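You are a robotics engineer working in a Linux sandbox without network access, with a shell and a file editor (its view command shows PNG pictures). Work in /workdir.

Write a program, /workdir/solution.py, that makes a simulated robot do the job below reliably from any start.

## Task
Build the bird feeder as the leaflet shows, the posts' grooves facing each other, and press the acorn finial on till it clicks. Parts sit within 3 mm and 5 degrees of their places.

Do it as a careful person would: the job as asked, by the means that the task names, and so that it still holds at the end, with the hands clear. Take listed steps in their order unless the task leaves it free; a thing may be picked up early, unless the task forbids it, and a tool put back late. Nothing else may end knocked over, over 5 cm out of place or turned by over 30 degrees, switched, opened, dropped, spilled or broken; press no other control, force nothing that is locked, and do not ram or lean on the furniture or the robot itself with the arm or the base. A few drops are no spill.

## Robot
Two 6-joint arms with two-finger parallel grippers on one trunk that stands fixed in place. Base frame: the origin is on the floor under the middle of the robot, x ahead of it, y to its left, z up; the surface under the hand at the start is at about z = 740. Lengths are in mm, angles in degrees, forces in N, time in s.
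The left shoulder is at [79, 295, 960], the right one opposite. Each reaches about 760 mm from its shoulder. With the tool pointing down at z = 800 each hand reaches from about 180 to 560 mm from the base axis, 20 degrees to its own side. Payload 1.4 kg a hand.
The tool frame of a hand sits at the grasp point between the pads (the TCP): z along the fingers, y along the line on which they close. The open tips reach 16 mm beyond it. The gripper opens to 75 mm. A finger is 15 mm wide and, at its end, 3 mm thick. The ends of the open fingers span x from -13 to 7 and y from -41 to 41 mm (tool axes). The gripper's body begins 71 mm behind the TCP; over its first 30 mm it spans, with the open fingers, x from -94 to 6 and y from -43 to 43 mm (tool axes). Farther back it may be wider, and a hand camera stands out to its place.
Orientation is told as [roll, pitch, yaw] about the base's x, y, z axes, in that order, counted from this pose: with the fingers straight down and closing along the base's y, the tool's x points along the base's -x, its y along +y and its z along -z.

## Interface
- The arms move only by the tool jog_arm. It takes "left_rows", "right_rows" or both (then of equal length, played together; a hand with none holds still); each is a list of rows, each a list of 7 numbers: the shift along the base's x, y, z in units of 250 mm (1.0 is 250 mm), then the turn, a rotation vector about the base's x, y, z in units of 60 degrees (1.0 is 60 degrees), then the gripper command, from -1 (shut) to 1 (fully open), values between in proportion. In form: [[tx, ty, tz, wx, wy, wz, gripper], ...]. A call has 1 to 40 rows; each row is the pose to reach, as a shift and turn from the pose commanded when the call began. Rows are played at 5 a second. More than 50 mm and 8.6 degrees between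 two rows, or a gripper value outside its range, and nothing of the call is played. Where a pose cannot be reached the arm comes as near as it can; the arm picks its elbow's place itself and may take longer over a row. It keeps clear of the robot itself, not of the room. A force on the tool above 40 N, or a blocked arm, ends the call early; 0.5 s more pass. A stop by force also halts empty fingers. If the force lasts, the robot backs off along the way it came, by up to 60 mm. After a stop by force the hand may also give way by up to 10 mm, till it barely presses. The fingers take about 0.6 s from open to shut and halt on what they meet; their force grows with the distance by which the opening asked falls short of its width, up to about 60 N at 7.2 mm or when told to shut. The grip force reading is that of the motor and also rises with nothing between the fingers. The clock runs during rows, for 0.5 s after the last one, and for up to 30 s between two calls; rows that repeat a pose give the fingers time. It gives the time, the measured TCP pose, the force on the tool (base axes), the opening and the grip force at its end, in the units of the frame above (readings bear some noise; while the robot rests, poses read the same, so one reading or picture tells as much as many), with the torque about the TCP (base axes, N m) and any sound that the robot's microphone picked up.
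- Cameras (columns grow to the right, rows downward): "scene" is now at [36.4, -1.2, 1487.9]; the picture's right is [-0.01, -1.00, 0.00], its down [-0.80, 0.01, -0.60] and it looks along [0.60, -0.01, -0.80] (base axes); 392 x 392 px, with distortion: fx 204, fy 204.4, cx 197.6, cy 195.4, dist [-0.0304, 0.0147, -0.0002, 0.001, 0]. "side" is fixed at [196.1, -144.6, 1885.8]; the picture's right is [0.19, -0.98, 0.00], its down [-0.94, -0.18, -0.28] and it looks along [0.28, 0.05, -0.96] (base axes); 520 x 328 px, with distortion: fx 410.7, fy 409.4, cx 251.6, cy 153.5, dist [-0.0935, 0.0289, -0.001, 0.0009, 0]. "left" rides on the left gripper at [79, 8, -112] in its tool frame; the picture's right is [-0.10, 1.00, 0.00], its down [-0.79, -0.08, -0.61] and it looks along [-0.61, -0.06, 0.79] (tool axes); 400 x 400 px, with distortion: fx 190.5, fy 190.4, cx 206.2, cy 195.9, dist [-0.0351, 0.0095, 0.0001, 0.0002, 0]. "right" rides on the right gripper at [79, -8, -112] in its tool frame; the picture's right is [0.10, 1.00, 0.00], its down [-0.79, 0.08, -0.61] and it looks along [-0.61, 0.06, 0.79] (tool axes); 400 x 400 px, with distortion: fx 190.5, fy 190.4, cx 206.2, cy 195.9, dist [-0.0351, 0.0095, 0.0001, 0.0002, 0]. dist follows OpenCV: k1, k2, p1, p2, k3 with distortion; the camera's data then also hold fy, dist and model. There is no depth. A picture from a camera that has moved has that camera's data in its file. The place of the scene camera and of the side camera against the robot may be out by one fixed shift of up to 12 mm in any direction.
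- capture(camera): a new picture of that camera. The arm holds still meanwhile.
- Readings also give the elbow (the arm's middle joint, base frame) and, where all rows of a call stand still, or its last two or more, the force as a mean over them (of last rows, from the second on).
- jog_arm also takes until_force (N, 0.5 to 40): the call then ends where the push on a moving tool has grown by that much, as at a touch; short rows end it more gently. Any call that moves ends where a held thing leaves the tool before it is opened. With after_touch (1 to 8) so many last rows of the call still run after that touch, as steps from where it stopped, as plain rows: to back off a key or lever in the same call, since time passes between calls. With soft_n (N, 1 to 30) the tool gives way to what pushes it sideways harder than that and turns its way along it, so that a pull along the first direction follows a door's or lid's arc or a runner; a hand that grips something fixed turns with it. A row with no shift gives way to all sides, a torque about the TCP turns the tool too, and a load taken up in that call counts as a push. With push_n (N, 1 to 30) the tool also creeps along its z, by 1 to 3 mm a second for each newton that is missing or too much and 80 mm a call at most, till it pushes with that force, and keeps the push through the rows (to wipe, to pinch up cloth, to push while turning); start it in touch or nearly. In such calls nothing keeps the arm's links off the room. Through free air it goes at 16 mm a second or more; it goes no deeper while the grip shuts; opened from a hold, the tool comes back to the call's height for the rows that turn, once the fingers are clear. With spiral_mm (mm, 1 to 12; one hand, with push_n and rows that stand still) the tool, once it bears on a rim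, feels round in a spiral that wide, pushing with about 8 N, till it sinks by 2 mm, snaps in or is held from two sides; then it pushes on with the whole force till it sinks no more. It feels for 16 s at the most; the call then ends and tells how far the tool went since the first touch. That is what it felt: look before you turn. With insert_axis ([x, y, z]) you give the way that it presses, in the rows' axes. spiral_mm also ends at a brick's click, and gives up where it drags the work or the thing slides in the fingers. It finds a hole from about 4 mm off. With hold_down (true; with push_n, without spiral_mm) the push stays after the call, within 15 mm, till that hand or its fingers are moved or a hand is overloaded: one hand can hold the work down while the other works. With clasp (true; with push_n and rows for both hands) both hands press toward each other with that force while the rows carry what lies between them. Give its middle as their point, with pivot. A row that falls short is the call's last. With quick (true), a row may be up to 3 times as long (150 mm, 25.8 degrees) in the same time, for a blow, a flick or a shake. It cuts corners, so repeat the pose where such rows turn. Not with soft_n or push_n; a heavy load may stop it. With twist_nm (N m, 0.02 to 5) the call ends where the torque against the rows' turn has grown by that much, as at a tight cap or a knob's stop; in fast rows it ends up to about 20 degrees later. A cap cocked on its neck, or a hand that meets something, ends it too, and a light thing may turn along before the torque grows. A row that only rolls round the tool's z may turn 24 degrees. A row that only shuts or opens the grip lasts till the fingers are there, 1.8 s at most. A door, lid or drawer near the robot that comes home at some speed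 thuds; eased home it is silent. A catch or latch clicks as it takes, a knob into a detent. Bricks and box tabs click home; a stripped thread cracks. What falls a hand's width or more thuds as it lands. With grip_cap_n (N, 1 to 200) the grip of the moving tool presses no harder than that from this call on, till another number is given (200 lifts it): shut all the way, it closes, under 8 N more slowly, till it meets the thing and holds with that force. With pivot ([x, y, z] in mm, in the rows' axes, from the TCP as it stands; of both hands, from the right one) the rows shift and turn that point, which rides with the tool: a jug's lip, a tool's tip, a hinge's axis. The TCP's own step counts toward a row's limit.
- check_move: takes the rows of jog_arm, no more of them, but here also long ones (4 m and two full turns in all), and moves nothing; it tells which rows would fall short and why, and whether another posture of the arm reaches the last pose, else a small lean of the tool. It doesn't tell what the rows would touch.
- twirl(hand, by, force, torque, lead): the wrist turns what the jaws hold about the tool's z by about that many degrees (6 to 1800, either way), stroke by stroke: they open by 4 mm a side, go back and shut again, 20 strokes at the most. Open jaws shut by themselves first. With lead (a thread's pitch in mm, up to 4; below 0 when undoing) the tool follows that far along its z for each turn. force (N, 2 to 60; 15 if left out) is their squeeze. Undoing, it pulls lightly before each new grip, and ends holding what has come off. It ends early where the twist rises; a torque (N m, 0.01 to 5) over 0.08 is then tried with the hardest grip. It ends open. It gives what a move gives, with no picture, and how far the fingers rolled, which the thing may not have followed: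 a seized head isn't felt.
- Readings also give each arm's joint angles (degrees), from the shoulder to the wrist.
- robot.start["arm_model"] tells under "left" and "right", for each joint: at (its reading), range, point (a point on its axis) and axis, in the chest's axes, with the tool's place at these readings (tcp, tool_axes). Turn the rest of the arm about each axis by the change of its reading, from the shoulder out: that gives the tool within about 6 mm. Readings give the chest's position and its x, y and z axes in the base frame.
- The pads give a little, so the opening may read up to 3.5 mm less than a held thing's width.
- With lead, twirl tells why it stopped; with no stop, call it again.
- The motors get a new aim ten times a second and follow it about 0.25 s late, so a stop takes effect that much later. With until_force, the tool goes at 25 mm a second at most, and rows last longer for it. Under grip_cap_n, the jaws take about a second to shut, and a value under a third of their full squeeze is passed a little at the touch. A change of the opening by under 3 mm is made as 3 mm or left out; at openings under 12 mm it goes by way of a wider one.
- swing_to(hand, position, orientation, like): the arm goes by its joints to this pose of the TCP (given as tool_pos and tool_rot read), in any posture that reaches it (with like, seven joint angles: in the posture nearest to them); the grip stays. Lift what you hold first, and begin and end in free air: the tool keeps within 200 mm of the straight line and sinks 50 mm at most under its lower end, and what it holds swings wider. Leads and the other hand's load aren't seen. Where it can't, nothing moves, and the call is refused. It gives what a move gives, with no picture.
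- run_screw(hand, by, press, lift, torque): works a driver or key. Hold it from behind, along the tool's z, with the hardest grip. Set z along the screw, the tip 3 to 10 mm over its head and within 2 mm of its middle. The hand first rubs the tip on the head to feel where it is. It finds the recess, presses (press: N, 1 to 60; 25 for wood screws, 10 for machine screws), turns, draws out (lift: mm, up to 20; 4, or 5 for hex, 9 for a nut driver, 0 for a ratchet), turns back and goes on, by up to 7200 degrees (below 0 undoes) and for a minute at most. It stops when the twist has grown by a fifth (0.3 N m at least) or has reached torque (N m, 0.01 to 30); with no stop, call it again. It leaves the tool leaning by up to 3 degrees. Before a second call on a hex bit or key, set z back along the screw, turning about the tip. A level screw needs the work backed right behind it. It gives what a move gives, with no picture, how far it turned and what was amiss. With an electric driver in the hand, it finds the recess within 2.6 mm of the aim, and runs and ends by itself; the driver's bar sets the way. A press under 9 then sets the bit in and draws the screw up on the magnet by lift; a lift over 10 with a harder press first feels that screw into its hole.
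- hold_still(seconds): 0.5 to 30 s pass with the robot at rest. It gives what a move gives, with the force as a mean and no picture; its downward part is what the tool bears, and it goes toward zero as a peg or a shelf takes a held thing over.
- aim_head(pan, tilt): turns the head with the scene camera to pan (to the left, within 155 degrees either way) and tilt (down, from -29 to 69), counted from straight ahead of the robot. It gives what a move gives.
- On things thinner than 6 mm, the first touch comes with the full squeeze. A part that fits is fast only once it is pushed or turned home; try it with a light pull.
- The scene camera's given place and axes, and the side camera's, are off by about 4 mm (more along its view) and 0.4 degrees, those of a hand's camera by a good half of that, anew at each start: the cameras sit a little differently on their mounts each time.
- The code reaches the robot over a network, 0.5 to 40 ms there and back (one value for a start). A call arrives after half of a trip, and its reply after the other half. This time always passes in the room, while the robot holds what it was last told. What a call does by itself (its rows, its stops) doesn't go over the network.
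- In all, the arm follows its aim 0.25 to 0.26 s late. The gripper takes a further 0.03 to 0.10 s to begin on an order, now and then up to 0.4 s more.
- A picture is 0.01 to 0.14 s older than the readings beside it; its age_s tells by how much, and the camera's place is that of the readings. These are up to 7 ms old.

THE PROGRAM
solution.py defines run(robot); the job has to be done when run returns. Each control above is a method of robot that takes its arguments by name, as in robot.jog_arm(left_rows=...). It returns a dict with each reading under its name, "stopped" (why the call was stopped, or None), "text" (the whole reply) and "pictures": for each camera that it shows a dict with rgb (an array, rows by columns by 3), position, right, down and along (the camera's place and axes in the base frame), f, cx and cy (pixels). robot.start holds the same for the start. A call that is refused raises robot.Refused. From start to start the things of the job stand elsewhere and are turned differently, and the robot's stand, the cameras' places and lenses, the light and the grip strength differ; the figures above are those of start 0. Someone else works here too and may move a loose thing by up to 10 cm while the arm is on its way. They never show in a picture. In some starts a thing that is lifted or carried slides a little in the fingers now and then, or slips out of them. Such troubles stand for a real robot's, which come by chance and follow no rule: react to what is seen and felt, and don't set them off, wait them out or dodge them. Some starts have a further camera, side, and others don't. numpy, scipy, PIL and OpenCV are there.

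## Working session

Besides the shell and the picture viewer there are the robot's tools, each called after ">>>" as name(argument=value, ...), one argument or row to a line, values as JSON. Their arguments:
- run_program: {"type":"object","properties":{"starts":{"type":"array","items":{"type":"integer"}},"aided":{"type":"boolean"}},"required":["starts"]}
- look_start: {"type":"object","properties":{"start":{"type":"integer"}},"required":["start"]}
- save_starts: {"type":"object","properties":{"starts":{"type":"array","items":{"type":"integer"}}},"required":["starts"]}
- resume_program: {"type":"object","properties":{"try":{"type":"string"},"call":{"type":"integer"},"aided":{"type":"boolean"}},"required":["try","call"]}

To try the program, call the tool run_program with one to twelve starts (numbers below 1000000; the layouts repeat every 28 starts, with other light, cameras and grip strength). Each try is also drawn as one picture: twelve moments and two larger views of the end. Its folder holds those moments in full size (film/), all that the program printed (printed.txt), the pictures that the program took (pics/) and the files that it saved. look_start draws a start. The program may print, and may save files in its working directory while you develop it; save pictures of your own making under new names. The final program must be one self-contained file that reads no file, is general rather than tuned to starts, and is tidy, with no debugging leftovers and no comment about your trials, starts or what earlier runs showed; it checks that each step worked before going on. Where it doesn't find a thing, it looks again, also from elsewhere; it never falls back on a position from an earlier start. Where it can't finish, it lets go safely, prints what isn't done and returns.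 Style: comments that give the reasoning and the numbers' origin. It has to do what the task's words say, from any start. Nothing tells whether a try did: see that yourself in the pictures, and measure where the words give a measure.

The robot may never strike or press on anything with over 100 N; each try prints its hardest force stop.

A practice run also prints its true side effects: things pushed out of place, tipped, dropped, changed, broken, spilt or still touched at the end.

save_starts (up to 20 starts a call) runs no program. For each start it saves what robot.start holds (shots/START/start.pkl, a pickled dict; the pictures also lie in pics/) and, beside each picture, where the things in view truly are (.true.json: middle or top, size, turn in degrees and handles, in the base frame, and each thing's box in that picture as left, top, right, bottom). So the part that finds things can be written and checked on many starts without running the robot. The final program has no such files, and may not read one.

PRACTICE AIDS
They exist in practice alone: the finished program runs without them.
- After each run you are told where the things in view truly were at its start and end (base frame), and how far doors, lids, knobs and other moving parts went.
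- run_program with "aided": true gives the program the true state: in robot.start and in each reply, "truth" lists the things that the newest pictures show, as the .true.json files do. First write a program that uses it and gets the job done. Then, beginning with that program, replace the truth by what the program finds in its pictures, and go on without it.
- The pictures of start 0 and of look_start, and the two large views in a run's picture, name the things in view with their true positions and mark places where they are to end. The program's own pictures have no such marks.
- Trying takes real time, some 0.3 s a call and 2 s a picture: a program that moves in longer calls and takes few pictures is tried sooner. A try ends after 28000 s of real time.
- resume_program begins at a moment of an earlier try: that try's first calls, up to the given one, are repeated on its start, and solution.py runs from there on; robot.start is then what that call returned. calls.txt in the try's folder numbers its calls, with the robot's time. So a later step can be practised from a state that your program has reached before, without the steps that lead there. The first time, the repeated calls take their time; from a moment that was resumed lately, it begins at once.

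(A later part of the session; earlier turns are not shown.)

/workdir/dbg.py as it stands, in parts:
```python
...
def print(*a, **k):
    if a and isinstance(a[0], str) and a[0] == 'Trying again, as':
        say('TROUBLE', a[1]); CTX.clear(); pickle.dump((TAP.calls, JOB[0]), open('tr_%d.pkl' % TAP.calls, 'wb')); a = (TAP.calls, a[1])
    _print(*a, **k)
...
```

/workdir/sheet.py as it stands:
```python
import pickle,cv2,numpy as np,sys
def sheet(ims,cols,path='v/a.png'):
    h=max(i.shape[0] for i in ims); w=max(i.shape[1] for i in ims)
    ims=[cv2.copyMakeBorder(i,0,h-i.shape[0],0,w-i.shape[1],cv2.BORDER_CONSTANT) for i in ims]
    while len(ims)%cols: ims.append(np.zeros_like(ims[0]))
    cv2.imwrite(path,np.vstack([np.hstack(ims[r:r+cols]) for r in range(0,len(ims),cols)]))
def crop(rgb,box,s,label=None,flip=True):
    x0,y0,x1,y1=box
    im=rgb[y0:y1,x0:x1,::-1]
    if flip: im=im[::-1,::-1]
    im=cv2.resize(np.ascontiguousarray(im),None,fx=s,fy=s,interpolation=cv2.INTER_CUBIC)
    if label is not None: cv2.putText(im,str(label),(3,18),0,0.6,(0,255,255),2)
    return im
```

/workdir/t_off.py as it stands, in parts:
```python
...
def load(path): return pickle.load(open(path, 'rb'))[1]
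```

```bash
cd /workdir; cat src/70_plan*
```

```text
# ---------------------------------------------------------------------------
# Planning: which hand takes a part how, and by way of which places.
# ---------------------------------------------------------------------------

FINGER_ROOM = 18.0   # the open fingers are this much wider than the part
BACK_OFF = 45.0      # along the fingers, before a grip and after it
HOVER = 24.0         # over the mouth of a seat: clear of the posts' pins, with 10 mm to spare
ROOMY = 5.0          # least clearance of the hand's body: twice what the hand may miss its aim by
TIGHT = 2.0          # the same, where there is no other way


class Grip:
    """The tool's pose in a part's frame. The pads bear on a point that lies depth mm past the TCP."""

    def __init__(self, pose, depth, width, cost, true):
        self.pose, self.point, self.width, self.cost = pose, np.array([0.0, 0.0, depth]), width, cost
        self.opening = min(width + FINGER_ROOM, FULL_OPENING)
        self.true = true    # the part lies so truly between the pads that it can be led into a seat
        self.low = False    # the fingertips all but touch what the part stands on
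        self.push = None    # the one way in which shut fingers can move the part, which they do not hold

    def serves(self, origin, seat):
        if self.push is None:
            return self.true or not seat.depth
        step = difference(inverse(origin.pose) @ seat.pose, np.eye(4))
        return abs(step[5]) < 1 and step[:3] @ self.push > 0.99 * np.linalg.norm(step[:3])

    def as_held(self, part):
        grip = copy.copy(self)
        grip.pose = inverse(part.local)
        return grip


def grip_at(point, azimuth, tilt, depth, width, cost=0.0, true=True):
    pose = shift(*point) @ turn("z", azimuth) @ turn("y", -tilt) @ TOOL_DOWN @ shift(z=-depth)
    return Grip(pose, depth, width, cost, true)


def low_grip(aside, floor, azimuth, tilt, width, along=0.0):
    """A grip with the fingertips (4 mm past the point, 7 to the side) 2.5 mm over a floor.

    A leaning finger bears with the corner of its tip only, so that corner is brought to the part's middle.
    """
    cosine, sine = math.cos(tilt * RAD), abs(math.sin(tilt * RAD))
    point = carry(turn("z", azimuth), (along + 5 * sine ** 2, aside, floor + 2.5 + 4 * cosine + 7 * sine))
    grip = grip_at(point, azimuth, tilt, 12, width, abs(along) / 50)
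    grip.low = True
    return grip


def base_push(azimuth, skew, tilt, roll):
    """The shut fingertips stand 7 mm off the middle of the base's outer wall, at half its height."""
    pose = turn("z", azimuth) @ shift(-97, 0, 17) @ turn("z", skew) @ turn("y", -tilt) @ TOOL_DOWN @ turn("z", roll)
    grip = Grip(pose @ shift(z=-14), 14, 0.0, 3.0 + abs(skew) / 30, False)
    grip.opening, grip.push = 0.0, turn("z", azimuth)[:3, 0]
    return grip


def lying_acorn_grip(azimuth, tilt):
    """Square across its head the acorn is held truly; askew or end to end, well enough to be laid elsewhere."""
    corners = carry(turn("z", -azimuth) @ LYING_ACORN, SHAPES["acorn"].corners)
    near, far = corners[:, 1].min(), corners[:, 1].max()
    touched = [corners[np.abs(corners[:, 1] - side) < 0.9, 0].mean() for side in (near, far)]
    # Leaning fingers end just past the point, so the point moves toward the farther contact.
    along = np.mean(touched) + np.ptp(touched) / 2 * math.sin(tilt * RAD)
    x, y, _ = carry(turn("z", azimuth), (along, (near + far) / 2, 0))
    across = azimuth % 180 == 0
    grip = grip_at((x, y, 12), azimuth, tilt, 9.5, far - near, 0.5 * (not across) + (azimuth % 90 > 0), across)
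    grip.pose, grip.low = inverse(LYING_ACORN) @ grip.pose, True
    return grip


@functools.lru_cache(maxsize=None)
def grips_for(kind, lying):
    """All ways to hold a part at which the hand stays clear of the rest of it."""
    square_on, all_round, tilts = range(0, 360, 90), range(0, 360, 20), range(-20, 76, 5)
    if kind == "post":
        grips = [grip_at((0, 0, z), a, t, depth, 24, cost) for a in square_on for t in tilts
                 for z, depth, cost in ((94, 4, 0.0), (106, 7, 0.8))]
        grips += [grip_at((0, 0, 80), a, t, 7, 24, 1.0) for a in square_on for t in range(50, 111, 10)]
    elif kind in PANELS:
        grips = [grip_at((x * math.cos(a * RAD), 0, PANEL_HIGH - 12), a, t, 5, 4, abs(x) / 40)
                 for a in (0, 180) for t in tilts for x in (0, -18, 18)]
    elif kind == "frame":
        grips = [low_grip(y, 0, a, t, 25) for a in square_on for y in (50.5, -50.5) for t in tilts]
    elif kind == "base":
        grips = [low_grip(y, FLOOR, a, t, 8, x)
                 for a in square_on for y in (86, -86) for t in tilts for x in (0, -35, -68)]
        # Once the roof is on, it keeps the hands off the rim; but the feeder can still be pushed.
        grips += [base_push(*way) for way in itertools.product(square_on, (-30, 0, 30), (30, 45), range(0, 360, 30))]
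    elif kind == "roof":
        grips = [grip_at((0, 0, 58), a, t, depth, 38, (depth - 6) / 10)
                 for a in square_on for t in tilts for depth in (6, 9)]
        # By its pin the roof can be fetched from 20 to 70 mm farther off, but it hangs askew there.
        grips += [grip_at((0, 0, 82), a, t, 10, 8, 2.0, False) for a in range(0, 360, 10) for t in (65, 70, 75, 80)]
    elif kind == "acorn":
        grips = [lying_acorn_grip(a, t) for a in range(0, 360, 15) for t in range(-35, 56, 5)] if lying else [
            grip_at((0, 0, 21), a, t, 6, 24) for a in range(0, 360, 15) for t in range(-10, 61, 5)]
    else:
        width = 2 * SHAPES[kind].corners[:, 0].max()
        grips = [low_grip(0, 0, a, t, width) for a in all_round for t in range(-10, 51, 10)]
    part = Cluster([(SHAPES[kind], np.eye(4))])
    return [grip for grip in grips if part.gap(bare_hand(round(grip.width + 4)), grip.pose, 2.0) > 0.9]


class Seat:
    """A place for a part. It goes in from above by depth mm; guides are the posts whose tops lead it."""

    def __init__(self, parent, local, depth, guides=(), cost=0.0):
        self.parent, self.local, self.depth, self.guides, self.cost = parent, local, depth, guides, cost

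    def turns(self, step):
        return [Seat(self.parent, self.local @ turn("z", yaw), self.depth, self.guides, self.cost)
                for yaw in range(0, 360, step)]

    @property
    def pose(self):
        pose = self.local if self.parent is None else self.parent.pose @ self.local
        if not self.guides:
            return pose
        tops = carry(inverse(pose), [carry(post.pose, (0, 0, TENON + POST_BODY)) for post in self.guides])[:, :2]
        meant = (tops / SOCKET).round() * SOCKET
        angle = (meant[:, 0] * tops[:, 1] - meant[:, 1] * tops[:, 0]).sum() / (meant ** 2).sum() / RAD
        return pose @ shift(*(tops - meant).mean(0)) @ turn("z", angle)


class Planner:
    """Cheapest series of carries that brings a part from its present seat to one of the goals."""

    def __init__(self, scene, part, shunned=(), to_come=()):
        self.scene, self.part, self.shunned = scene, part, shunned
        self.riders = [(rider.shape, inverse(part.pose) @ rider.pose) for rider in scene.riders(part)]
        self.obstacles = scene.obstacles(without=[part, *scene.riders(part)], extra=to_come)
        self.reaches, self.rooms = {}, {}
        self.held = [(arm, arm.grip.as_held(part)) for arm in scene.arms if arm.load is part]
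        self.origin = None if self.held else Seat(None, part.pose, part.seat.depth if part.seat else 0.0)

    def reach(self, arm, grip, seat):
        """Cost of the postures at one end of a carry, with their readings; None if any is out of reach."""
        key = arm, grip, seat
        if key not in self.reaches:
            pose = seat.pose @ grip.pose
            self.reaches[key], reads = None, []
            for way in (pose, shift(z=seat.depth + HOVER) @ pose, pose @ shift(z=-BACK_OFF)):
                reads.append(arm.solve(way, 2.5))
                if reads[-1] is None:
                    return None
            room = min(joint_room(read) for read in reads)
            lean = angle_between(pose[:3, 2], -UP)
            self.reaches[key] = 12 / (room + 3) + (lean / 60) ** 2 + (reads[0][4] / 70) ** 2, reads
        return self.reaches[key]

    def room(self, arm, grip, seat):
        """Cost of the clearance there; inf if the hand would touch something."""
        key = arm, grip, seat
        if key not in self.rooms:
            self.rooms[key] = self.room_among(self.obstacles, arm, grip, seat)
            if self.riders and self.rooms[key] < math.inf:
                riders = Cluster([(shape, seat.pose @ local) for shape, local in self.riders])
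                self.rooms[key] = max(self.rooms[key], self.room_among(riders, arm, grip, seat))
        return self.rooms[key]

    def room_among(self, obstacles, arm, grip, seat):
        hand, body, reach = bare_hand(round(grip.opening)), bare_hand(None), self.reach(arm, grip, seat)
        if not reach or arm.clearance(reach[1][0], hand, obstacles, 2.0) < 1.6:
            return math.inf
        there, above, back = reach[1]
        gap = min(arm.clearance(read, body, obstacles, 20.0) for read in (there, above, back, (there + back) / 2))
        gap = min(gap, arm.clearance(back, hand, obstacles, 8.0) * 2.5)
        return math.inf if gap < self.scene.least_gap else 10 / gap - 0.5

    def carry(self, origin, seats):
        """The best single carry from origin (None: the part is in a hand), as (cost, arm, grip, seat)."""
        choices = []
        lying = bool(origin and origin.pose[2, 2] < 0.7)
        arms = [arm for arm in self.scene.arms if arm.load in (None, self.part)]
        for arm, grip in itertools.product(arms, grips_for(self.part.kind, lying)) if origin else self.held:
            start = self.reach(arm, grip, origin) if origin else (0.0,)
            for seat in seats if start else ():
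                end = grip.serves(origin, seat) and self.reach(arm, grip, seat)
                if end:
                    cost = start[0] + end[0] + grip.cost + seat.cost + 1.5 * self.shunned.count((arm, grip))
                    choices.append((cost, arm, grip, seat))
        best = math.inf, None, None, None
        for cost, arm, grip, seat in sorted(choices, key=lambda choice: choice[0]):
            if cost > best[0]:
                break
            cost += self.room(arm, grip, origin) if origin else 0.0
            if cost < best[0]:
                cost += self.room(arm, grip, seat)
                if cost < best[0]:
                    best = cost, arm, grip, seat
        return best

    def journey(self, goals, stops=(), penalty=4.0):
        """Cost and list of carries, with up to two stops on the way; each stop costs the penalty."""
        origin = self.origin
        direct = self.carry(origin, goals)
        best = direct[0], [direct]
        if best[0] < penalty + 2:
            return best
        firsts = [leg for leg in (self.carry(origin, [stop]) for stop in stops) if leg[1]]
        for first in sorted(firsts, key=lambda leg: leg[0]):
            if first[0] + penalty + 1 < best[0]:
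                last = self.carry(first[3], goals)
                if first[0] + penalty + last[0] < best[0]:
                    best = first[0] + penalty + last[0], [first, last]
        if firsts and best[0] == math.inf:
            lasts = [(stop, leg) for stop, leg in ((stop, self.carry(stop, goals)) for stop in stops) if leg[1]]
            for first, (stop, last) in itertools.product(firsts, lasts):
                if first[0] + last[0] + 2 * penalty < best[0]:
                    middle = self.carry(first[3], [stop])
                    if first[0] + middle[0] + last[0] + 2 * penalty < best[0]:
                        best = first[0] + middle[0] + last[0] + 2 * penalty, [first, middle, last]
        return best
```

```bash
cd /workdir; cat src/90_job*
```

```text
# ---------------------------------------------------------------------------
# The job, in the leaflet's order.
# ---------------------------------------------------------------------------

TRIES = 12         # at one step
PATIENCE = 300.0   # seconds of search for a place for the base; trying every place could take hours
EASY = 1.5         # Planner.reach of a panel's seat, up to which the hand leans by less than 50 degrees


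def misfit(part):
    """How far a part is from its seat, as a share of the 3 mm and 5 degrees that the task allows."""
    middle = shift(*part.shape.centre)
    off = difference(part.local @ middle, part.seat.local @ middle)
    return max(np.linalg.norm(off[:3]) / 3, np.linalg.norm(off[3:]) / 5)


class Job(Worker):
    def __init__(self, robot):
        super().__init__(robot)
        base = self.scene.base
        self.prepared = None    # where the base stood when all was last found within reach
        # In each socket the post's two grooves face the neighbouring sockets.
        self.sockets = [Seat(base, shift(i * SOCKET, j * SOCKET, FLOOR - TENON) @ turn("z", 180 + 90 * k), TENON)
                        for k, (i, j) in enumerate(CORNERS)]

    def free(self, seats, part=None):
        """The seats that no other part stands in."""
        taken = [thing.pose[:3, 3] for thing in self.scene.things if thing.seat and thing is not part]
        return [seat for seat in seats if all(np.linalg.norm(seat.pose[:3, 3] - at) > 10 for at in taken)]

    def sides(self):
        posts = [min(self.scene.posts, key=lambda post: np.linalg.norm(post.pose[:3, 3] - socket.pose[:3, 3]))
                 for socket in self.sockets]
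        return [Seat(self.scene.base, SIDES[k], POST_BODY, (posts[k], posts[(k + 1) % 4])) for k in range(4)]

    def stops(self, part):
        """Places where the part can be put down to be taken anew."""
        if part.kind == "post":
            return [way for seat in self.free(self.sockets + self.scene.post_holes, part) for way in seat.turns(90)]
        if part.kind in PANELS:
            return [way for seat in self.free(self.sides(), part) for way in seat.turns(180)]
        return self.table_stops(part)

    def table_stops(self, part, *keep_free):
        """Open places on the table, also away from the base at these poses."""
        scene = self.scene
        others, body = scene.obstacles(without=[part]), Cluster([(part.shape, np.eye(4))])
        bases = Cluster([(scene.base.shape, pose) for pose in (scene.base.pose, *keep_free)])
        room = {}
        for spot in itertools.product(range(260, 701, 20), range(-500, 501, 20)):
            point = np.array([(*spot, TABLE + 10.0)])
            # The feeder grows tall, so the hand needs more room beside it than beside other things.
            room[spot] = min(scene.inland(point), others.distance(point, 130.0), bases.distance(point, 150.0) - 20)
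        # Beyond the part's own size, room counts for more than nearness up to a hand's width.
        least, ample = min(part.shape.radius + 12, 95), max(110, part.shape.radius + 10)
        spots = []
        for spot in sorted(room, key=lambda spot: math.hypot(spot[0] - 420, spot[1] / 2) - 2 * min(room[spot], ample)):
            if room[spot] > least and len(spots) < 8 and all(math.dist(spot, at) > 100 for at in spots):
                spots.append(spot)
        step = 30 if part.kind == "acorn" else 15 if part.kind == "roof" else 45 if SYMMETRY[part.kind] else 60
        ways = [LYING.get(part.kind, np.eye(4))] + [np.eye(4)] * int(part.kind == "acorn" and part.pose[2, 2] > 0.7)
        poses = [shift(*spot, TABLE) @ turn("z", yaw) @ way
                 for way in ways for spot in spots for yaw in range(0, 360, step)]
        return [Seat(None, pose, 0.0) for pose in poses if others.gap(body, pose, 12.0) >= 12]

    def journey(self, part, goals):
        return Planner(self.scene, part, self.shunned).journey(goals, self.stops(part))

    def next_part(self):
        """The part that is to go on next, and the ways in which it may sit."""
        scene, base = self.scene, self.scene.base
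        if not scene.cone.fitted:
            return scene.cone, Seat(base, shift(z=FLOOR), 12.0).turns(20)
        posts = [post for post in scene.posts if not post.fitted]
        if posts:
            # The far sockets first, while no other post is in the hand's way.
            sockets = sorted(self.free(self.sockets), key=lambda seat: -math.dist(seat.pose[:2, 3], (60, 200)))
            posts.sort(key=lambda post: math.dist(post.middle[:2], (60, 150)))
            choices = [(post, [socket]) for socket in sockets for post in posts]
            return next((choice for choice in choices if self.journey(*choice)[0] < math.inf), choices[0])
        panels = [panel for panel in scene.panels if not panel.fitted]
        if panels:
            sides = self.sides()
            free = self.free(sides)
            panels = [panel for panel in panels if panel.kind == panels[0].kind]
            if len(free) == 3:
                free = [side for k, side in enumerate(sides) if sides[k - 2] not in free]
            costs = {(panel, side): self.journey(panel, side.turns(180))[0] for panel in panels for side in free}
            # The hardest side first, while the others can still serve as stops. Its twin must suit the opposite one.
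            side = max(free, key=lambda side: min(costs[panel, side] for panel in panels))
            opposite = sides[sides.index(side) - 2]
            totals = {panel: costs[panel, side] + sum(min(costs.get((twin, opposite), 0), 50) for twin in panels
                                                      if twin is not panel) for panel in panels}
            return min(panels, key=totals.get), side.turns(180)
        if not scene.frame.fitted:
            return scene.frame, Seat(base, shift(z=FLOOR + POST_BODY), 11.0, scene.posts).turns(90)
        if not scene.roof.fitted:
            return scene.roof, Seat(scene.frame, shift(z=FRAME_THICK - ROOF_PLUG), ROOF_PLUG).turns(90)
        if not scene.cupola.fitted:
            return scene.cupola, Seat(scene.roof, shift(z=ROOF_BLOCK[1]), ROOF_PIN_TOP - ROOF_BLOCK[1]).turns(20)
        high = ROOF_BLOCK[1] + CUPOLA_HIGH
        return scene.acorn, Seat(scene.roof, shift(z=high), ROOF_PIN_TOP - high).turns(15)

    def persist(self, step, *arguments):
        """Do a step; where it fails, put right what is amiss and do it again."""
        scene, missing, failure = self.scene, [], None
        for _ in range(TRIES):
            try:
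                missing += [thing for thing in scene.loose
                            if thing.missed > 1 and not thing.fitted and thing not in missing]
                while missing:
                    self.recover(missing[-1])
                    missing.pop().missed = 0
                return step(*arguments)
            except Stranded:
                raise
            except Trouble as trouble:
                print("Trying again, as", trouble)
                failure = trouble
                if isinstance(trouble, Missing) and trouble.thing not in missing:
                    missing.append(trouble.thing)
        raise failure

    def bring(self, part, goals):
        """Carry a part to one of the goals, by way of stops if need be, and anew if it sits badly there."""
        arrivals = 0
        for _ in range(8):
            if part.seat in goals:
                arrivals += 1
                # Until it is pressed, the acorn rests on its catch, some 2 mm high.
                if not part.seat.depth or misfit(part) < (2 if part.kind == "acorn" else 1) or arrivals == 3:
                    return
            cost, legs = self.journey(part, goals)
            if cost < math.inf:
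                _, arm, grip, seat = legs[0]
                if arm.load is not part:
                    self.pick(arm, part, grip)
                try:
                    self.seat(arm, seat)
                except Jammed:
                    self.lay_down(part)
                    raise
            elif not (self.lay_down(part)
                      or self.slide_base(self.base_seats(), lambda: self.journey(part, goals)[0] < math.inf)):
                if self.scene.least_gap == TIGHT:
                    raise Stranded(f"no hand can bring the {part.kind} to its place")
                self.scene.least_gap = TIGHT
        raise Trouble(f"the {part.kind} gets no nearer to its place")

    def lay_down(self, part):
        """Put down a part that may lie askew in the fingers, unless it would topple. Tells whether it did."""
        for arm in self.scene.arms:
            if arm.load is part and part.kind not in ("post", *PANELS):
                self.put_down(arm)
                return arm.load is None
        return False

    def strain(self, pose):
        """How hard the hardest side would be to reach with a panel, were the base at this pose."""
        planner = Planner(self.scene, self.scene.panels[0])
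        grips = [grip for grip in grips_for("wall", False) if not grip.cost]
        # The hand that is far from the rack gets a panel only by way of a stop.
        arms = list(zip(self.nearest_arms(self.scene.panel_rack.middle), (0.0, 0.5)))
        return max(min((planner.reach(arm, grip, seat) or (6.0,))[0] + extra for arm, extra in arms for grip in grips)
                   for seat in (Seat(None, pose @ side, POST_BODY) for side in SIDES))

    def base_seats(self, without=()):
        """Places to which the base can be slid, the best first. They cost the effort, less the strain saved."""
        scene, base = self.scene, self.scene.base
        others = scene.obstacles(without=[base, *scene.riders(base), *without])
        body = Cluster([(base.shape, np.eye(4))])
        room, strain = others.gap(body, base.pose, 30.0) - 2, self.strain(base.pose)
        weight = 0.3 if all(panel.fitted for panel in scene.panels) else 4.0
        steps = list(itertools.product((40, 0, -25, -50, -80, -120, -160), (-120, -60, -30, 0, 30, 60, 120),
                                       range(-45, 46, 15)))
        # A push takes it only along its sides.
        steps += [(*(far * base.pose[:2, axis]), 0) for axis in (0, 1) for far in range(-150, 151, 30)]
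        seats = []
        for x, y, yaw in steps:
            pose, effort = shift(x, y) @ base.pose @ turn("z", yaw), math.hypot(x, y, 2 * yaw) / 70
            way = (blend(base.pose, pose, share) for share in np.linspace(0, 1, int(3.5 * effort) + 2)[1:-1])
            if (effort and scene.inland(carry(pose, base.shape.corners)) > 5 and others.gap(body, pose, 30.0) > room
                    and all(others.gap(body, step, 14.0) > min(room - 3, 12) for step in way)):
                seats.append(Seat(None, pose, 0.0, cost=weight * (self.strain(pose) - strain) + effort))
        return sorted(seats, key=lambda seat: seat.cost)

    def slide_base(self, seats, wanted=lambda: True):
        """Slide the base to the first of the seats at which wanted() would hold. Tells whether there is one."""
        base = self.scene.base
        planner, here = Planner(self.scene, base, self.shunned), base.local
        end = time.process_time() + PATIENCE
        for seat in itertools.takewhile(lambda _: time.process_time() < end, seats):
            _, arm, grip, _ = planner.carry(planner.origin, [seat])
            if arm and planner.room(arm, grip, Seat(None, blend(here, seat.pose, 0.5), 0.0)) < math.inf:
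                base.local = seat.pose
                good, base.local = wanted(), here
                if good:
                    self.drag(arm, base, grip, seat)
                    return True
        return False

    def ease_base(self):
        """Draw the base nearer, or turn it, if one of its sides is hard to reach."""
        scene, base = self.scene, self.scene.base
        if self.strain(base.pose) < EASY:
            return
        small = scene.acorn, scene.cupola
        seats, best = self.base_seats(), self.base_seats(small)[:1]
        if best and best[0].cost + 2.5 < min([0.0] + [seat.cost for seat in seats]):
            there = Cluster([(base.shape, best[0].pose)])
            for part in small:
                if there.distance(part.middle[None], 70.0) < 70:
                    self.set_aside(part, best[0].pose)
            seats = self.base_seats()
        self.slide_base([seat for seat in seats if seat.cost < -0.5])

    def set_aside(self, part, *keep_free):
        """Lay a part in an open place, if a hand can. Tells whether it did."""
        stops = self.table_stops(part, *keep_free)
        if self.journey(part, stops)[0] == math.inf:
            return False
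        self.bring(part, stops)
        return True

    def fetch(self, part):
        """Take a part from behind the base now, if the feeder would later bar the way to it."""
        def ease(*to_come):
            planner = Planner(self.scene, part, to_come=[(SHAPES[kind], self.scene.base.pose) for kind in to_come])
            return planner.carry(planner.origin, [planner.origin])[0]

        def movable():
            planner = Planner(self.scene, part)
            return ease() < 8 and planner.carry(planner.origin, self.table_stops(part))[0] < math.inf

        if ease("feeder") > 6 and not self.set_aside(part):
            self.slide_base(self.base_seats()[:80], lambda: ease("feeder") < 6 or movable())
            if ease("feeder") > 6:
                self.set_aside(part)

    def prepare(self):
        """Bring all that is still needed within reach, before the feeder grows."""
        scene = self.scene
        if not all(panel.fitted for panel in scene.panels):
            self.ease_base()
        if self.prepared is None and not self.examine(scene.acorn, attitudes("acorn")):
            raise Missing(scene.acorn)
        self.prepared = scene.base.middle
        for part in (scene.acorn, scene.cupola, scene.frame):
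            if not part.fitted:
                self.fetch(part)
        self.prepared = scene.base.middle

    def snap_on(self, part, goals):
        """Set a part on its pin and press it. Once it has clicked, pulling at it would lift the roof."""
        if not self.scene.clicked:
            self.bring(part, goals)
        if not self.scene.clicked:
            self.press(part)

    def fit_next(self):
        part, goals = self.next_part()
        self.scene.clicked = False
        self.persist(self.snap_on if part.kind == "acorn" else self.bring, part, goals)
        part.fitted, self.scene.least_gap = True, ROOMY

    def build(self):
        scene = self.scene
        if not scene.base.found:
            self.persist(self.survey)
        while not scene.acorn.fitted:
            if scene.cone.fitted and (self.prepared is None or math.dist(self.prepared, scene.base.middle) > 25):
                self.persist(self.prepare)
            self.fit_next()

    def undone(self):
        scene = self.scene
        parts = [scene.cone, *scene.posts, *scene.panels, scene.frame, scene.roof, scene.cupola, scene.acorn]
        return [part.kind for part in parts if not part.fitted]

    def put_down(self, arm):
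        """Leave what the hand holds in any safe place: where it came from, or on the table."""
        part = arm.load
        # After a slide the fingers may stand out under the part, so that it has to drop a few mm.
        on_table = [[Seat(None, shift(z=up) @ seat.pose, 0.0) for seat in self.table_stops(part)] for up in (0, 6, 12)]
        for seats in (self.stops(part), part.haunts, *on_table):
            with contextlib.suppress(Trouble):
                seat = arm.load and Planner(self.scene, part).carry(None, seats)[3]
                if seat:
                    self.seat(arm, seat)

    def withdraw(self):
        for arm in self.scene.arms:
            if arm.load:
                self.put_down(arm)
            with contextlib.suppress(Trouble):
                self.park(arm)


def run(robot):
    job = Job(robot)
    try:
        job.build()
        print("The feeder is built, and the acorn has clicked.")
    except (Trouble, robot.Refused, np.linalg.LinAlgError, cv2.error) as trouble:
        print(f"Giving up, as {trouble}. Not done:", ", ".join(job.undone()))
    finally:
        job.withdraw()
```

```bash
cd /workdir; python3 - <<'E'
import cv2,glob,json
from sheet import sheet
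fs=sorted(glob.glob('runs/062_start232/pics/*.png'))[-12:]
ims=[]
for f in fs:
    im=cv2.imread(f)
    if 'right' in f or 'left' in f: im=im[::-1,::-1].copy()
    j=json.load(open(f[:-4]+'.json'))
    cv2.putText(im,f.split('/')[-1][:-4],(3,18),0,0.6,(0,255,255),2)
    print(f.split('/')[-1],[round(x) for x in j['position']])
    ims.append(im)
sheet(ims,4,'v/a.png')
E
cat dbg.py | head -150; cat t_off.py
```

```text
366_right.png [367, -124, 939]
368_right.png [367, -123, 928]
376_right.png [331, -142, 923]
378_right.png [311, -374, 855]
381_right.png [312, -359, 831]
388_right.png [393, -135, 1064]
390_right.png [392, -135, 1053]
395_right.png [376, -151, 1050]
398_right.png [462, -309, 901]
400_right.png [467, -306, 878]
405_right.png [316, -144, 858]
409_right.png [299, -116, 906]


# ===== practice harness (never in the final program) =====
import pickle, time, sys, traceback
np.set_printoptions(precision=1, suppress=True, linewidth=200)
LOG = []
class Tap:
    def __init__(s, robot):
        s.robot, s.start, s.Refused, s.calls, s.t, s.npic, s.last = robot, robot.start, robot.Refused, 0, 0.0, 0, robot.start
    def __getattr__(s, name):
        if name.startswith('__') or name == 'robot': raise AttributeError(name)
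        def call(**k):
            r = getattr(s.robot, name)(**k); s.calls += 1; s.npic += name == 'capture'
            if 't' in r: s.t = r['t']; s.last = r
            LOG.append((name, k, r))
            notes = [x for x in r['text'].split('\n') if any(w in x.lower() for w in ('sound', 'click', 'thud', 'reach', 'slid', 'left the', 'heard', 'spiral'))]
            if r.get('stopped') or notes: say('   !!', r.get('stopped'), notes)
            return r
        return call
    def __getstate__(s): return {}
TAP = None
OUT = open('log.txt', 'w')
def say(*a): print('%4d %6.1f' % (TAP.calls, TAP.t), *a, file=OUT, flush=True)
def safe(f, *a, **k):
    try: f(*a, **k)
    except Exception as e: say('HOOK Error', repr(e))
def wrap(cls, name, before=None, after=None):
    f = getattr(cls, name)
    def g(*a, **k):
        if before: safe(before, *a, **k)
        r = f(*a, **k)
        if after: safe(after, r, *a, **k)
        return r
    setattr(cls, name, g)
CTX = {}
def rel():
    if 'seat' not in CTX: return ''
    arm, part, grip, seat = CTX['seat']
    d = difference(inverse(seat.pose) @ part.pose, np.eye(4))
    return 'rel %s %s F %s gap %.1f' % (d[:3], d[3:], np.array(TAP.last[arm.name + '_ft_force']), arm.gap)
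wrap(Arm, 'line', after=lambda r, arm, pose, *a, **k: say('  line', arm.name[0], 'miss', arm.miss(pose, (0, 0, 0))[:3], rel(), '' if r else 'STOPPED'))
wrap(Arm, 'travel', after=lambda r, arm, goal: say(' travel', arm.name[0], arm.pose[:3, 3], 'q', arm.read, 'err', goal - arm.read))
wrap(Arm, 'set_opening', after=lambda r, arm, o, **k: say('  grip', o, 'gap', arm.gap, rel()))
SHOTS = []; MOVES = []
def _shot(view, sc):
    pts = []
    for t in sc.things:
        if t.found and sc.size_in(view, t) > 9:
            o = Outline(view.picture, view.camera.pose, [(t.shape, t.pose)], *sc.blockers(view.camera, [t]), spacing=4)
            if o.length: pts.append((o.pixels.astype(np.float32), t in view.seen))
    return pts
def _study(r, sc, view, *a, **k):
    say('  pic %d' % view.n, ' '.join('%s:%d/%.2f/%.0f' % (t.kind[:5], s.length, s.edge_share, s.surprise) for t, s in view.seen.items() if s.length > 150 or t.parent is not None and isinstance(t.parent, Node) and not isinstance(t.parent, Thing)), rel())
    SHOTS[view.n][2] = _shot(view, sc)
    for arm in sc.arms:
        if view.camera is arm.camera: MOVES.append(dict(n=view.n, side=arm.side, motors=arm.chain.motors, read=arm.read, camera=arm.camera.pose, slop=arm.tool.local, mount=arm.camera.local, load=arm.load and arm.load.kind, seen={t.kind: s.length for t, s in view.seen.items()}, doubt=arm.camera.doubt(sc.base, arm.pose), base=sc.base.pose))
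wrap(Scene, 'study', after=_study)
def _look(view, sc, arm=None):
    view.n = len(SHOTS); SHOTS.append([TAP.calls, list(LOG[-1][2]['pictures'].items())[0], []])
wrap(Scene, 'look', after=_look)
LAST = []
wrap(Scene, 'sight', after=lambda r, *a, **k: LAST.append(r))
def _confirm(r, sc, view, thing, *a, **k):
    s = view.seen.get(thing) or LAST[-1]; LAST.clear()
    d = ''
    if 'seat' in CTX and thing is CTX['seat'][1]: d = 'doubt %s' % thing.doubt(CTX['seat'][3].parent, shift(*thing.pose[:3, 3])).round(1).tolist()
    say('  confirm', thing.kind, r, '%d/%.2f/%.2f/%.0f' % (s.length, s.edge_share, s.colour_share, s.surprise) if s else '', rel() if d else '', d)
    SHOTS[view.n][2] = _shot(view, sc)
wrap(Scene, 'confirm', after=_confirm)
wrap(Node, 'loosen', before=lambda n, sp, fr=None: sys._getframe(2).f_code.co_name == 'confirm' and say('  SHIFTED', n.kind))
wrap(Scene, 'find', after=lambda r, sc, view, t, *a, **k: (say('  find', t.kind, r, t.middle, '%.0f' % heading(t.pose)), SHOTS[view.n].__setitem__(2, _shot(view, sc))))
wrap(Worker, 'pick', before=lambda w, arm, part, grip, *a, **k: say('PICK', part.kind, arm.name, 'tilt %.0f' % angle_between(grip.pose[:3, 2], -UP), part.middle))
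wrap(Worker, 'seat', before=lambda w, arm, seat: (CTX.__setitem__('seat', (arm, arm.load, arm.grip, seat)), say('SEAT', arm.load.kind, seat.pose[:3, 3])), after=lambda *a, **k: (say('SEATED', rel()), CTX.clear()))
wrap(Fitting, 'stroke', after=lambda r, f, legs, corner=(0, 0): say('  stroke', r, 'corner', carry(inverse(f.seat.pose) @ f.part.pose, (*corner, 0)) - (*corner, f.seat.depth), rel()))
wrap(Fitting, 'enter', after=lambda r, f, aside: say(' ENTER', f.part.kind, r, aside))
wrap(Fitting, 'lower', after=lambda r, f: say(' LOWER', f.part.kind, r))
wrap(Worker, 'second_look', before=lambda *a: say(' SECOND LOOK'))
wrap(Worker, 'relocate', before=lambda w, t: say('RELOCATE', t.kind))
_print = print
def print(*a, **k):
    if a and isinstance(a[0], str) and a[0] == 'Trying again, as':
        say('TROUBLE', a[1]); CTX.clear(); pickle.dump((TAP.calls, JOB[0]), open('tr_%d.pkl' % TAP.calls, 'wb')); a = (TAP.calls, a[1])
    _print(*a, **k)
JOB = []
wrap(Job, 'persist', before=lambda w, *a: JOB.__setitem__(slice(None), [w]))
wrap(Worker, 'drag', before=lambda w, arm, t, g, s: say('DRAG', arm.name, 'push' * (g.push is not None), t.pose[:3, 3], '%.0f' % heading(t.pose), '->', s.pose[:3, 3], '%.0f' % heading(s.pose)), after=lambda r, w, arm, t, g, s: say('DRAGGED', t.pose[:3, 3], '%.0f' % heading(t.pose)))
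wrap(Worker, 'press', before=lambda w, p: say('PRESS'), after=lambda r, w, p: say('PRESSED', w.scene.clicked))
wrap(Fitting, 'sweep', before=lambda *a: say('  sweep'))
wrap(Worker, 'survey', after=lambda r, w: say('TINTS', [(p.kind, len(p.tints), round(float(np.median(p.tints or 9)), 2), p.middle[:2].round()) for p in w.scene.panels]))
wrap(Fitting, 'touch', before=lambda *a: say('  touch'))
wrap(Job, 'fit_next', after=lambda r, w: checkpoint(w, '%02d' % sum(t.fitted for t in w.scene.things)))
wrap(Worker, 'survey', after=lambda r, w: checkpoint(w, '00'))
import types
_m = types.ModuleType('solmod'); sys.modules['solmod'] = _m
for _k, _v in list(globals().items()):
    if isinstance(_v, type) and _v.__module__ == __name__: _v.__module__ = 'solmod'; setattr(_m, _k, _v)
def checkpoint(obj, name):
    pickle.dump((TAP.calls, obj), open('ck_%s.pkl' % name, 'wb')); say('CHECKPOINT', name)
    open('ck_%s.key' % name, 'w').write(_key(TAP.last))
def _key(r): return str([list(np.round(r[k], 0)) for k in ('left_tool_pos', 'right_tool_pos', 'left_tool_rot', 'right_tool_rot')])
def job_for(robot):
    import glob
    if robot.start['t'] < 1: return Job(robot)
    def far(f): return np.abs(np.array(eval(open(f).read(), {'np': np})) - np.array(eval(_key(robot.start), {'np': np}))).sum()
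    f = min(sorted(glob.glob('/workdir/runs/*/ck_*.key'))[::-1], key=far); print('resumed', f, far(f))
    w = restore(f[:-3] + 'pkl'); w.scene.take(robot.start); return w
def restore(path):
    calls, w = pickle.load(open(path, 'rb')); TAP.calls = calls
    w.robot = w.scene.robot = TAP
    for a in w.scene.arms: a.robot = TAP
    w.scene.__dict__.setdefault('least_gap', ROOMY); w.scene.__dict__.setdefault('balances', {})
    if not hasattr(w.scene, 'table_top'):
        P = Picture(pickle.load(open(path.rsplit('/', 1)[0] + '/shots.pkl', 'rb'))[0][1][1])
        w.scene.note_table(View(P, types.SimpleNamespace(pose=P.reported)))
    return w
wrap(Worker, 'recover', before=lambda w, t: say('RECOVER', t.kind, t.missed))
wrap(Worker, 'sits_in', after=lambda r, w, t, s: say('RECOVER sits', t.kind, r, s.pose[:3, 3]))
wrap(Worker, 'verify', after=lambda r, w, arm, t: t.seat and t.seat.depth and say('  misfit %.2f' % misfit(t), 'RECOVER' * int(misfit(t) > 0.8)))
Grip.push = None
real_run = run
def run(robot):
    global TAP
    TAP = Tap(robot); t0 = time.time(); c0 = time.process_time()
    try: practice(TAP)
    except Exception: traceback.print_exc(file=OUT); print(traceback.format_exc()[-400:])
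    finally:
        print('calls', TAP.calls, 'pics', TAP.npic, 'sim %.0f real %.0f cpu %.0f' % (TAP.t, time.time() - t0, time.process_time() - c0)); OUT.flush()
        pickle.dump(MOVES, open('moves.pkl', 'wb'))
        pickle.dump(SHOTS, open('shots.pkl', 'wb'))
        pickle.dump([(n, k, {a: b for a, b in r.items() if a != 'pictures'}) for n, k, r in LOG], open('calls.pkl', 'wb'))
Thing.jammed = False
"""offline access to a pickled job: from t_off import *; w = load(path)"""
import sys, types, pickle, subprocess, glob
import numpy as np
src = ''.join(open(f).read() for f in sorted(glob.glob('/workdir/src/*.py')))
m = types.ModuleType('solmod'); sys.modules['solmod'] = m
exec(compile(src, 'lib.py', 'exec'), m.__dict__)
open('/workdir/lib.py','w').write(src)
class Tap: pass
m.Tap = Tap; Tap.__module__ = 'solmod'
globals().update({k: v for k, v in m.__dict__.items() if not k.startswith('__')})
np.set_printoptions(precision=1, suppress=True, linewidth=200)
def load(path): return pickle.load(open(path, 'rb'))[1]
```

View /workdir/v/a.png

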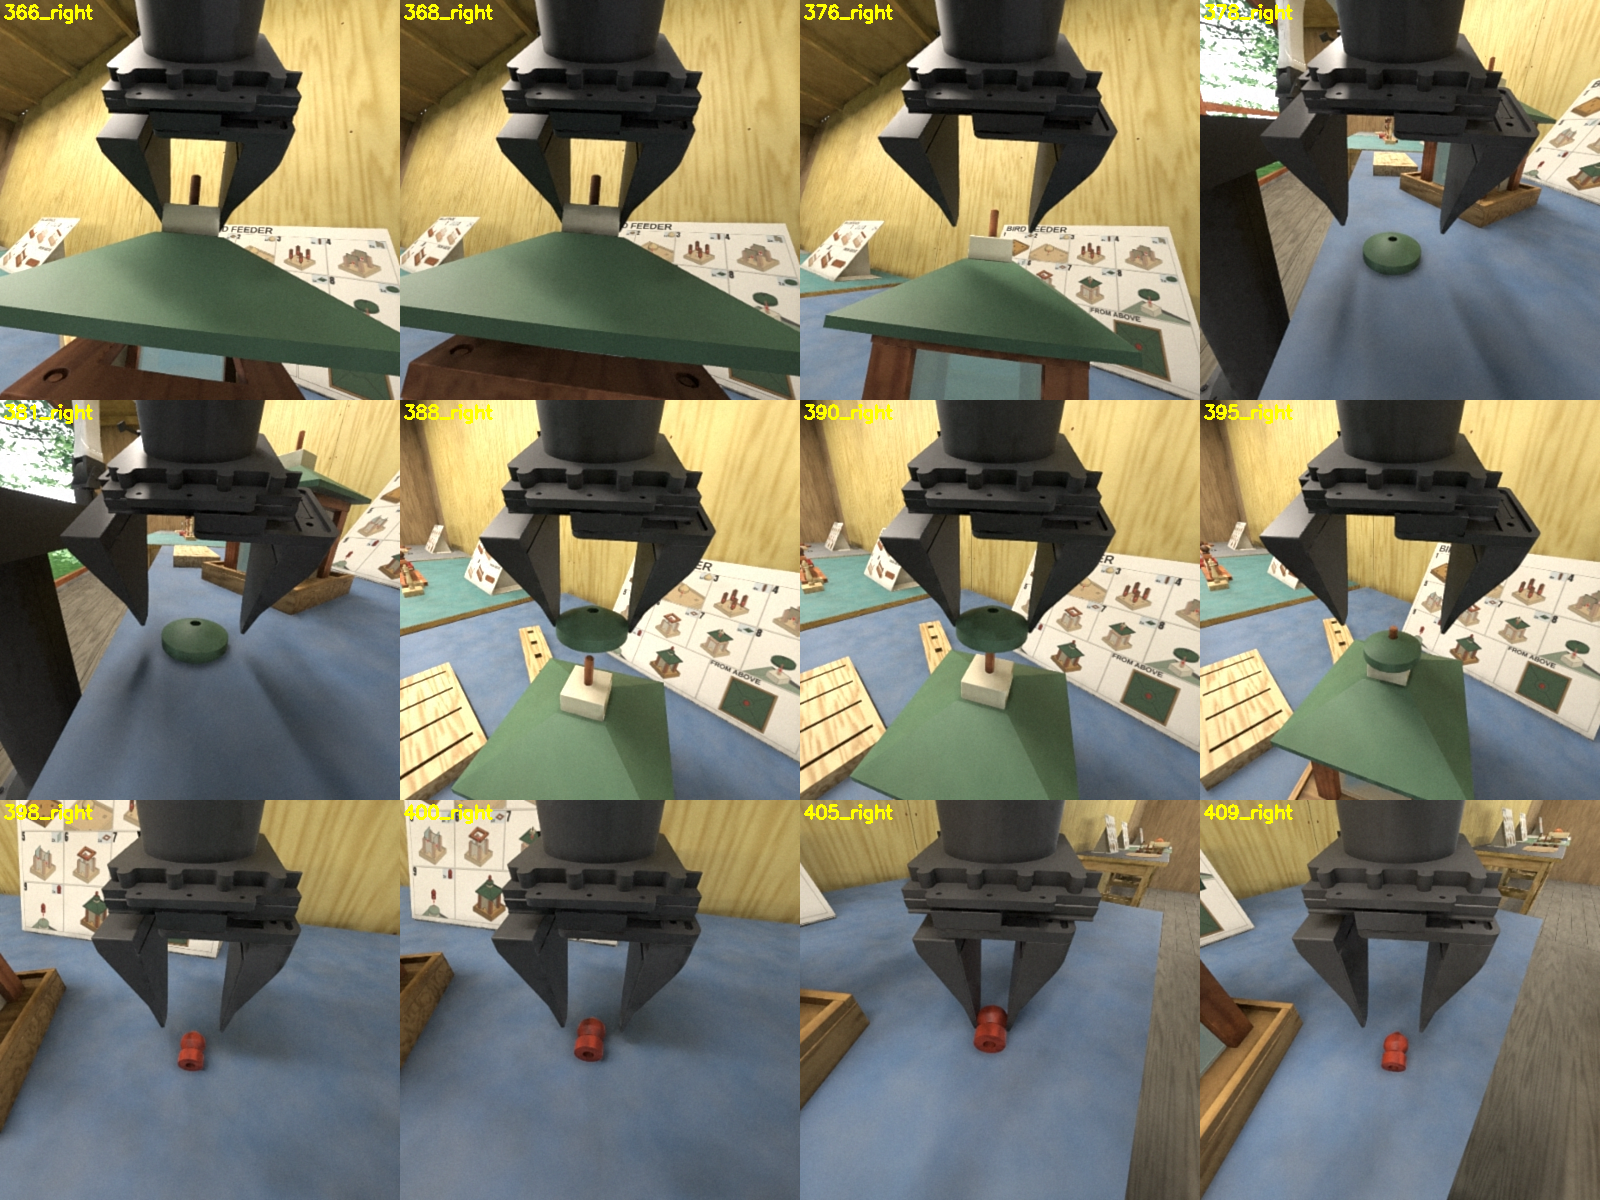

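```bash
cd /workdir; for d in runs/*; do s=${d##*start}; if [ $((10#$s % 28)) = 8 ]; then echo $d $(ls $d | grep -E '^ck_.*pkl' | tr '\n' ' '); fi; done; cat prog.py; cat build.sh sm.sh
```

```text
runs/021_start8 ck_00.pkl ck_01.pkl ck_02.pkl ck_03.pkl ck_04.pkl ck_05.pkl ck_06.pkl ck_07.pkl ck_08.pkl ck_09.pkl ck_10.pkl ck_11.pkl ck_12.pkl ck_13.pkl
runs/028_start120 ck_00.pkl ck_01.pkl ck_02.pkl ck_03.pkl ck_04.pkl ck_05.pkl ck_06.pkl ck_07.pkl ck_08.pkl ck_09.pkl ck_10.pkl ck_11.pkl ck_12.pkl ck_13.pkl
runs/033_start148 ck_00.pkl ck_01.pkl ck_02.pkl ck_03.pkl ck_04.pkl ck_05.pkl ck_06.pkl ck_07.pkl ck_08.pkl ck_09.pkl ck_10.pkl ck_11.pkl ck_12.pkl ck_13.pkl
runs/039_start176 ck_00.pkl ck_01.pkl ck_02.pkl ck_03.pkl ck_04.pkl ck_05.pkl ck_06.pkl ck_07.pkl ck_08.pkl ck_09.pkl ck_10.pkl ck_11.pkl ck_12.pkl ck_13.pkl
runs/047_start176 ck_13.pkl
runs/049_start176 ck_12.pkl ck_13.pkl
runs/057_start204
runs/062_start232
def practice(robot):
    job = job_for(robot)
    globals()['Job'], real = (lambda robot: job), Job
    try: real_run(robot)
    finally: globals()['Job'] = real
#!/bin/bash
# build.sh [extra.py ...] : joins src/*.py (and practice extras) into solution.py ; lib.py is the importable copy
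cd /workdir; cat src/*.py > lib.py; cat lib.py "$@" > solution.py
#!/bin/bash
# sm.sh RUNPREFIX : one line per part
for r in /workdir/runs/$1*; do echo "== $r"; grep -E "PICK|ENTER|LOWER|SEATED|TROUBLE|Trouble|Error|SECOND|RELOC|RECOV|TINTS|DRAG|PRESS|!!|CHECKP" $r/log.txt | awk '{c=$1; $1=""; $2=""; 
 if ($3=="PICK") printf "\n%s %s %s%s", c, $4, substr($5,1,1), $7; else if ($3=="ENTER") printf " %s", ($5=="True"?"+":"-"); else if ($3=="LOWER") printf " %s", ($5=="True"?"home":"NOTHOME"); else if ($3=="SECOND") printf " 2nd"; else if ($3=="CHECKPOINT") printf " ck%s", c; else if ($3=="SEATED") {s=$0; sub(/ F .*/,"",s); sub(/ *SEATED rel/,"",s); gsub(/ +/," ",s); printf "%s", s} else printf "\n    %s%s", c, substr($0,1,200)}'; echo; done
```

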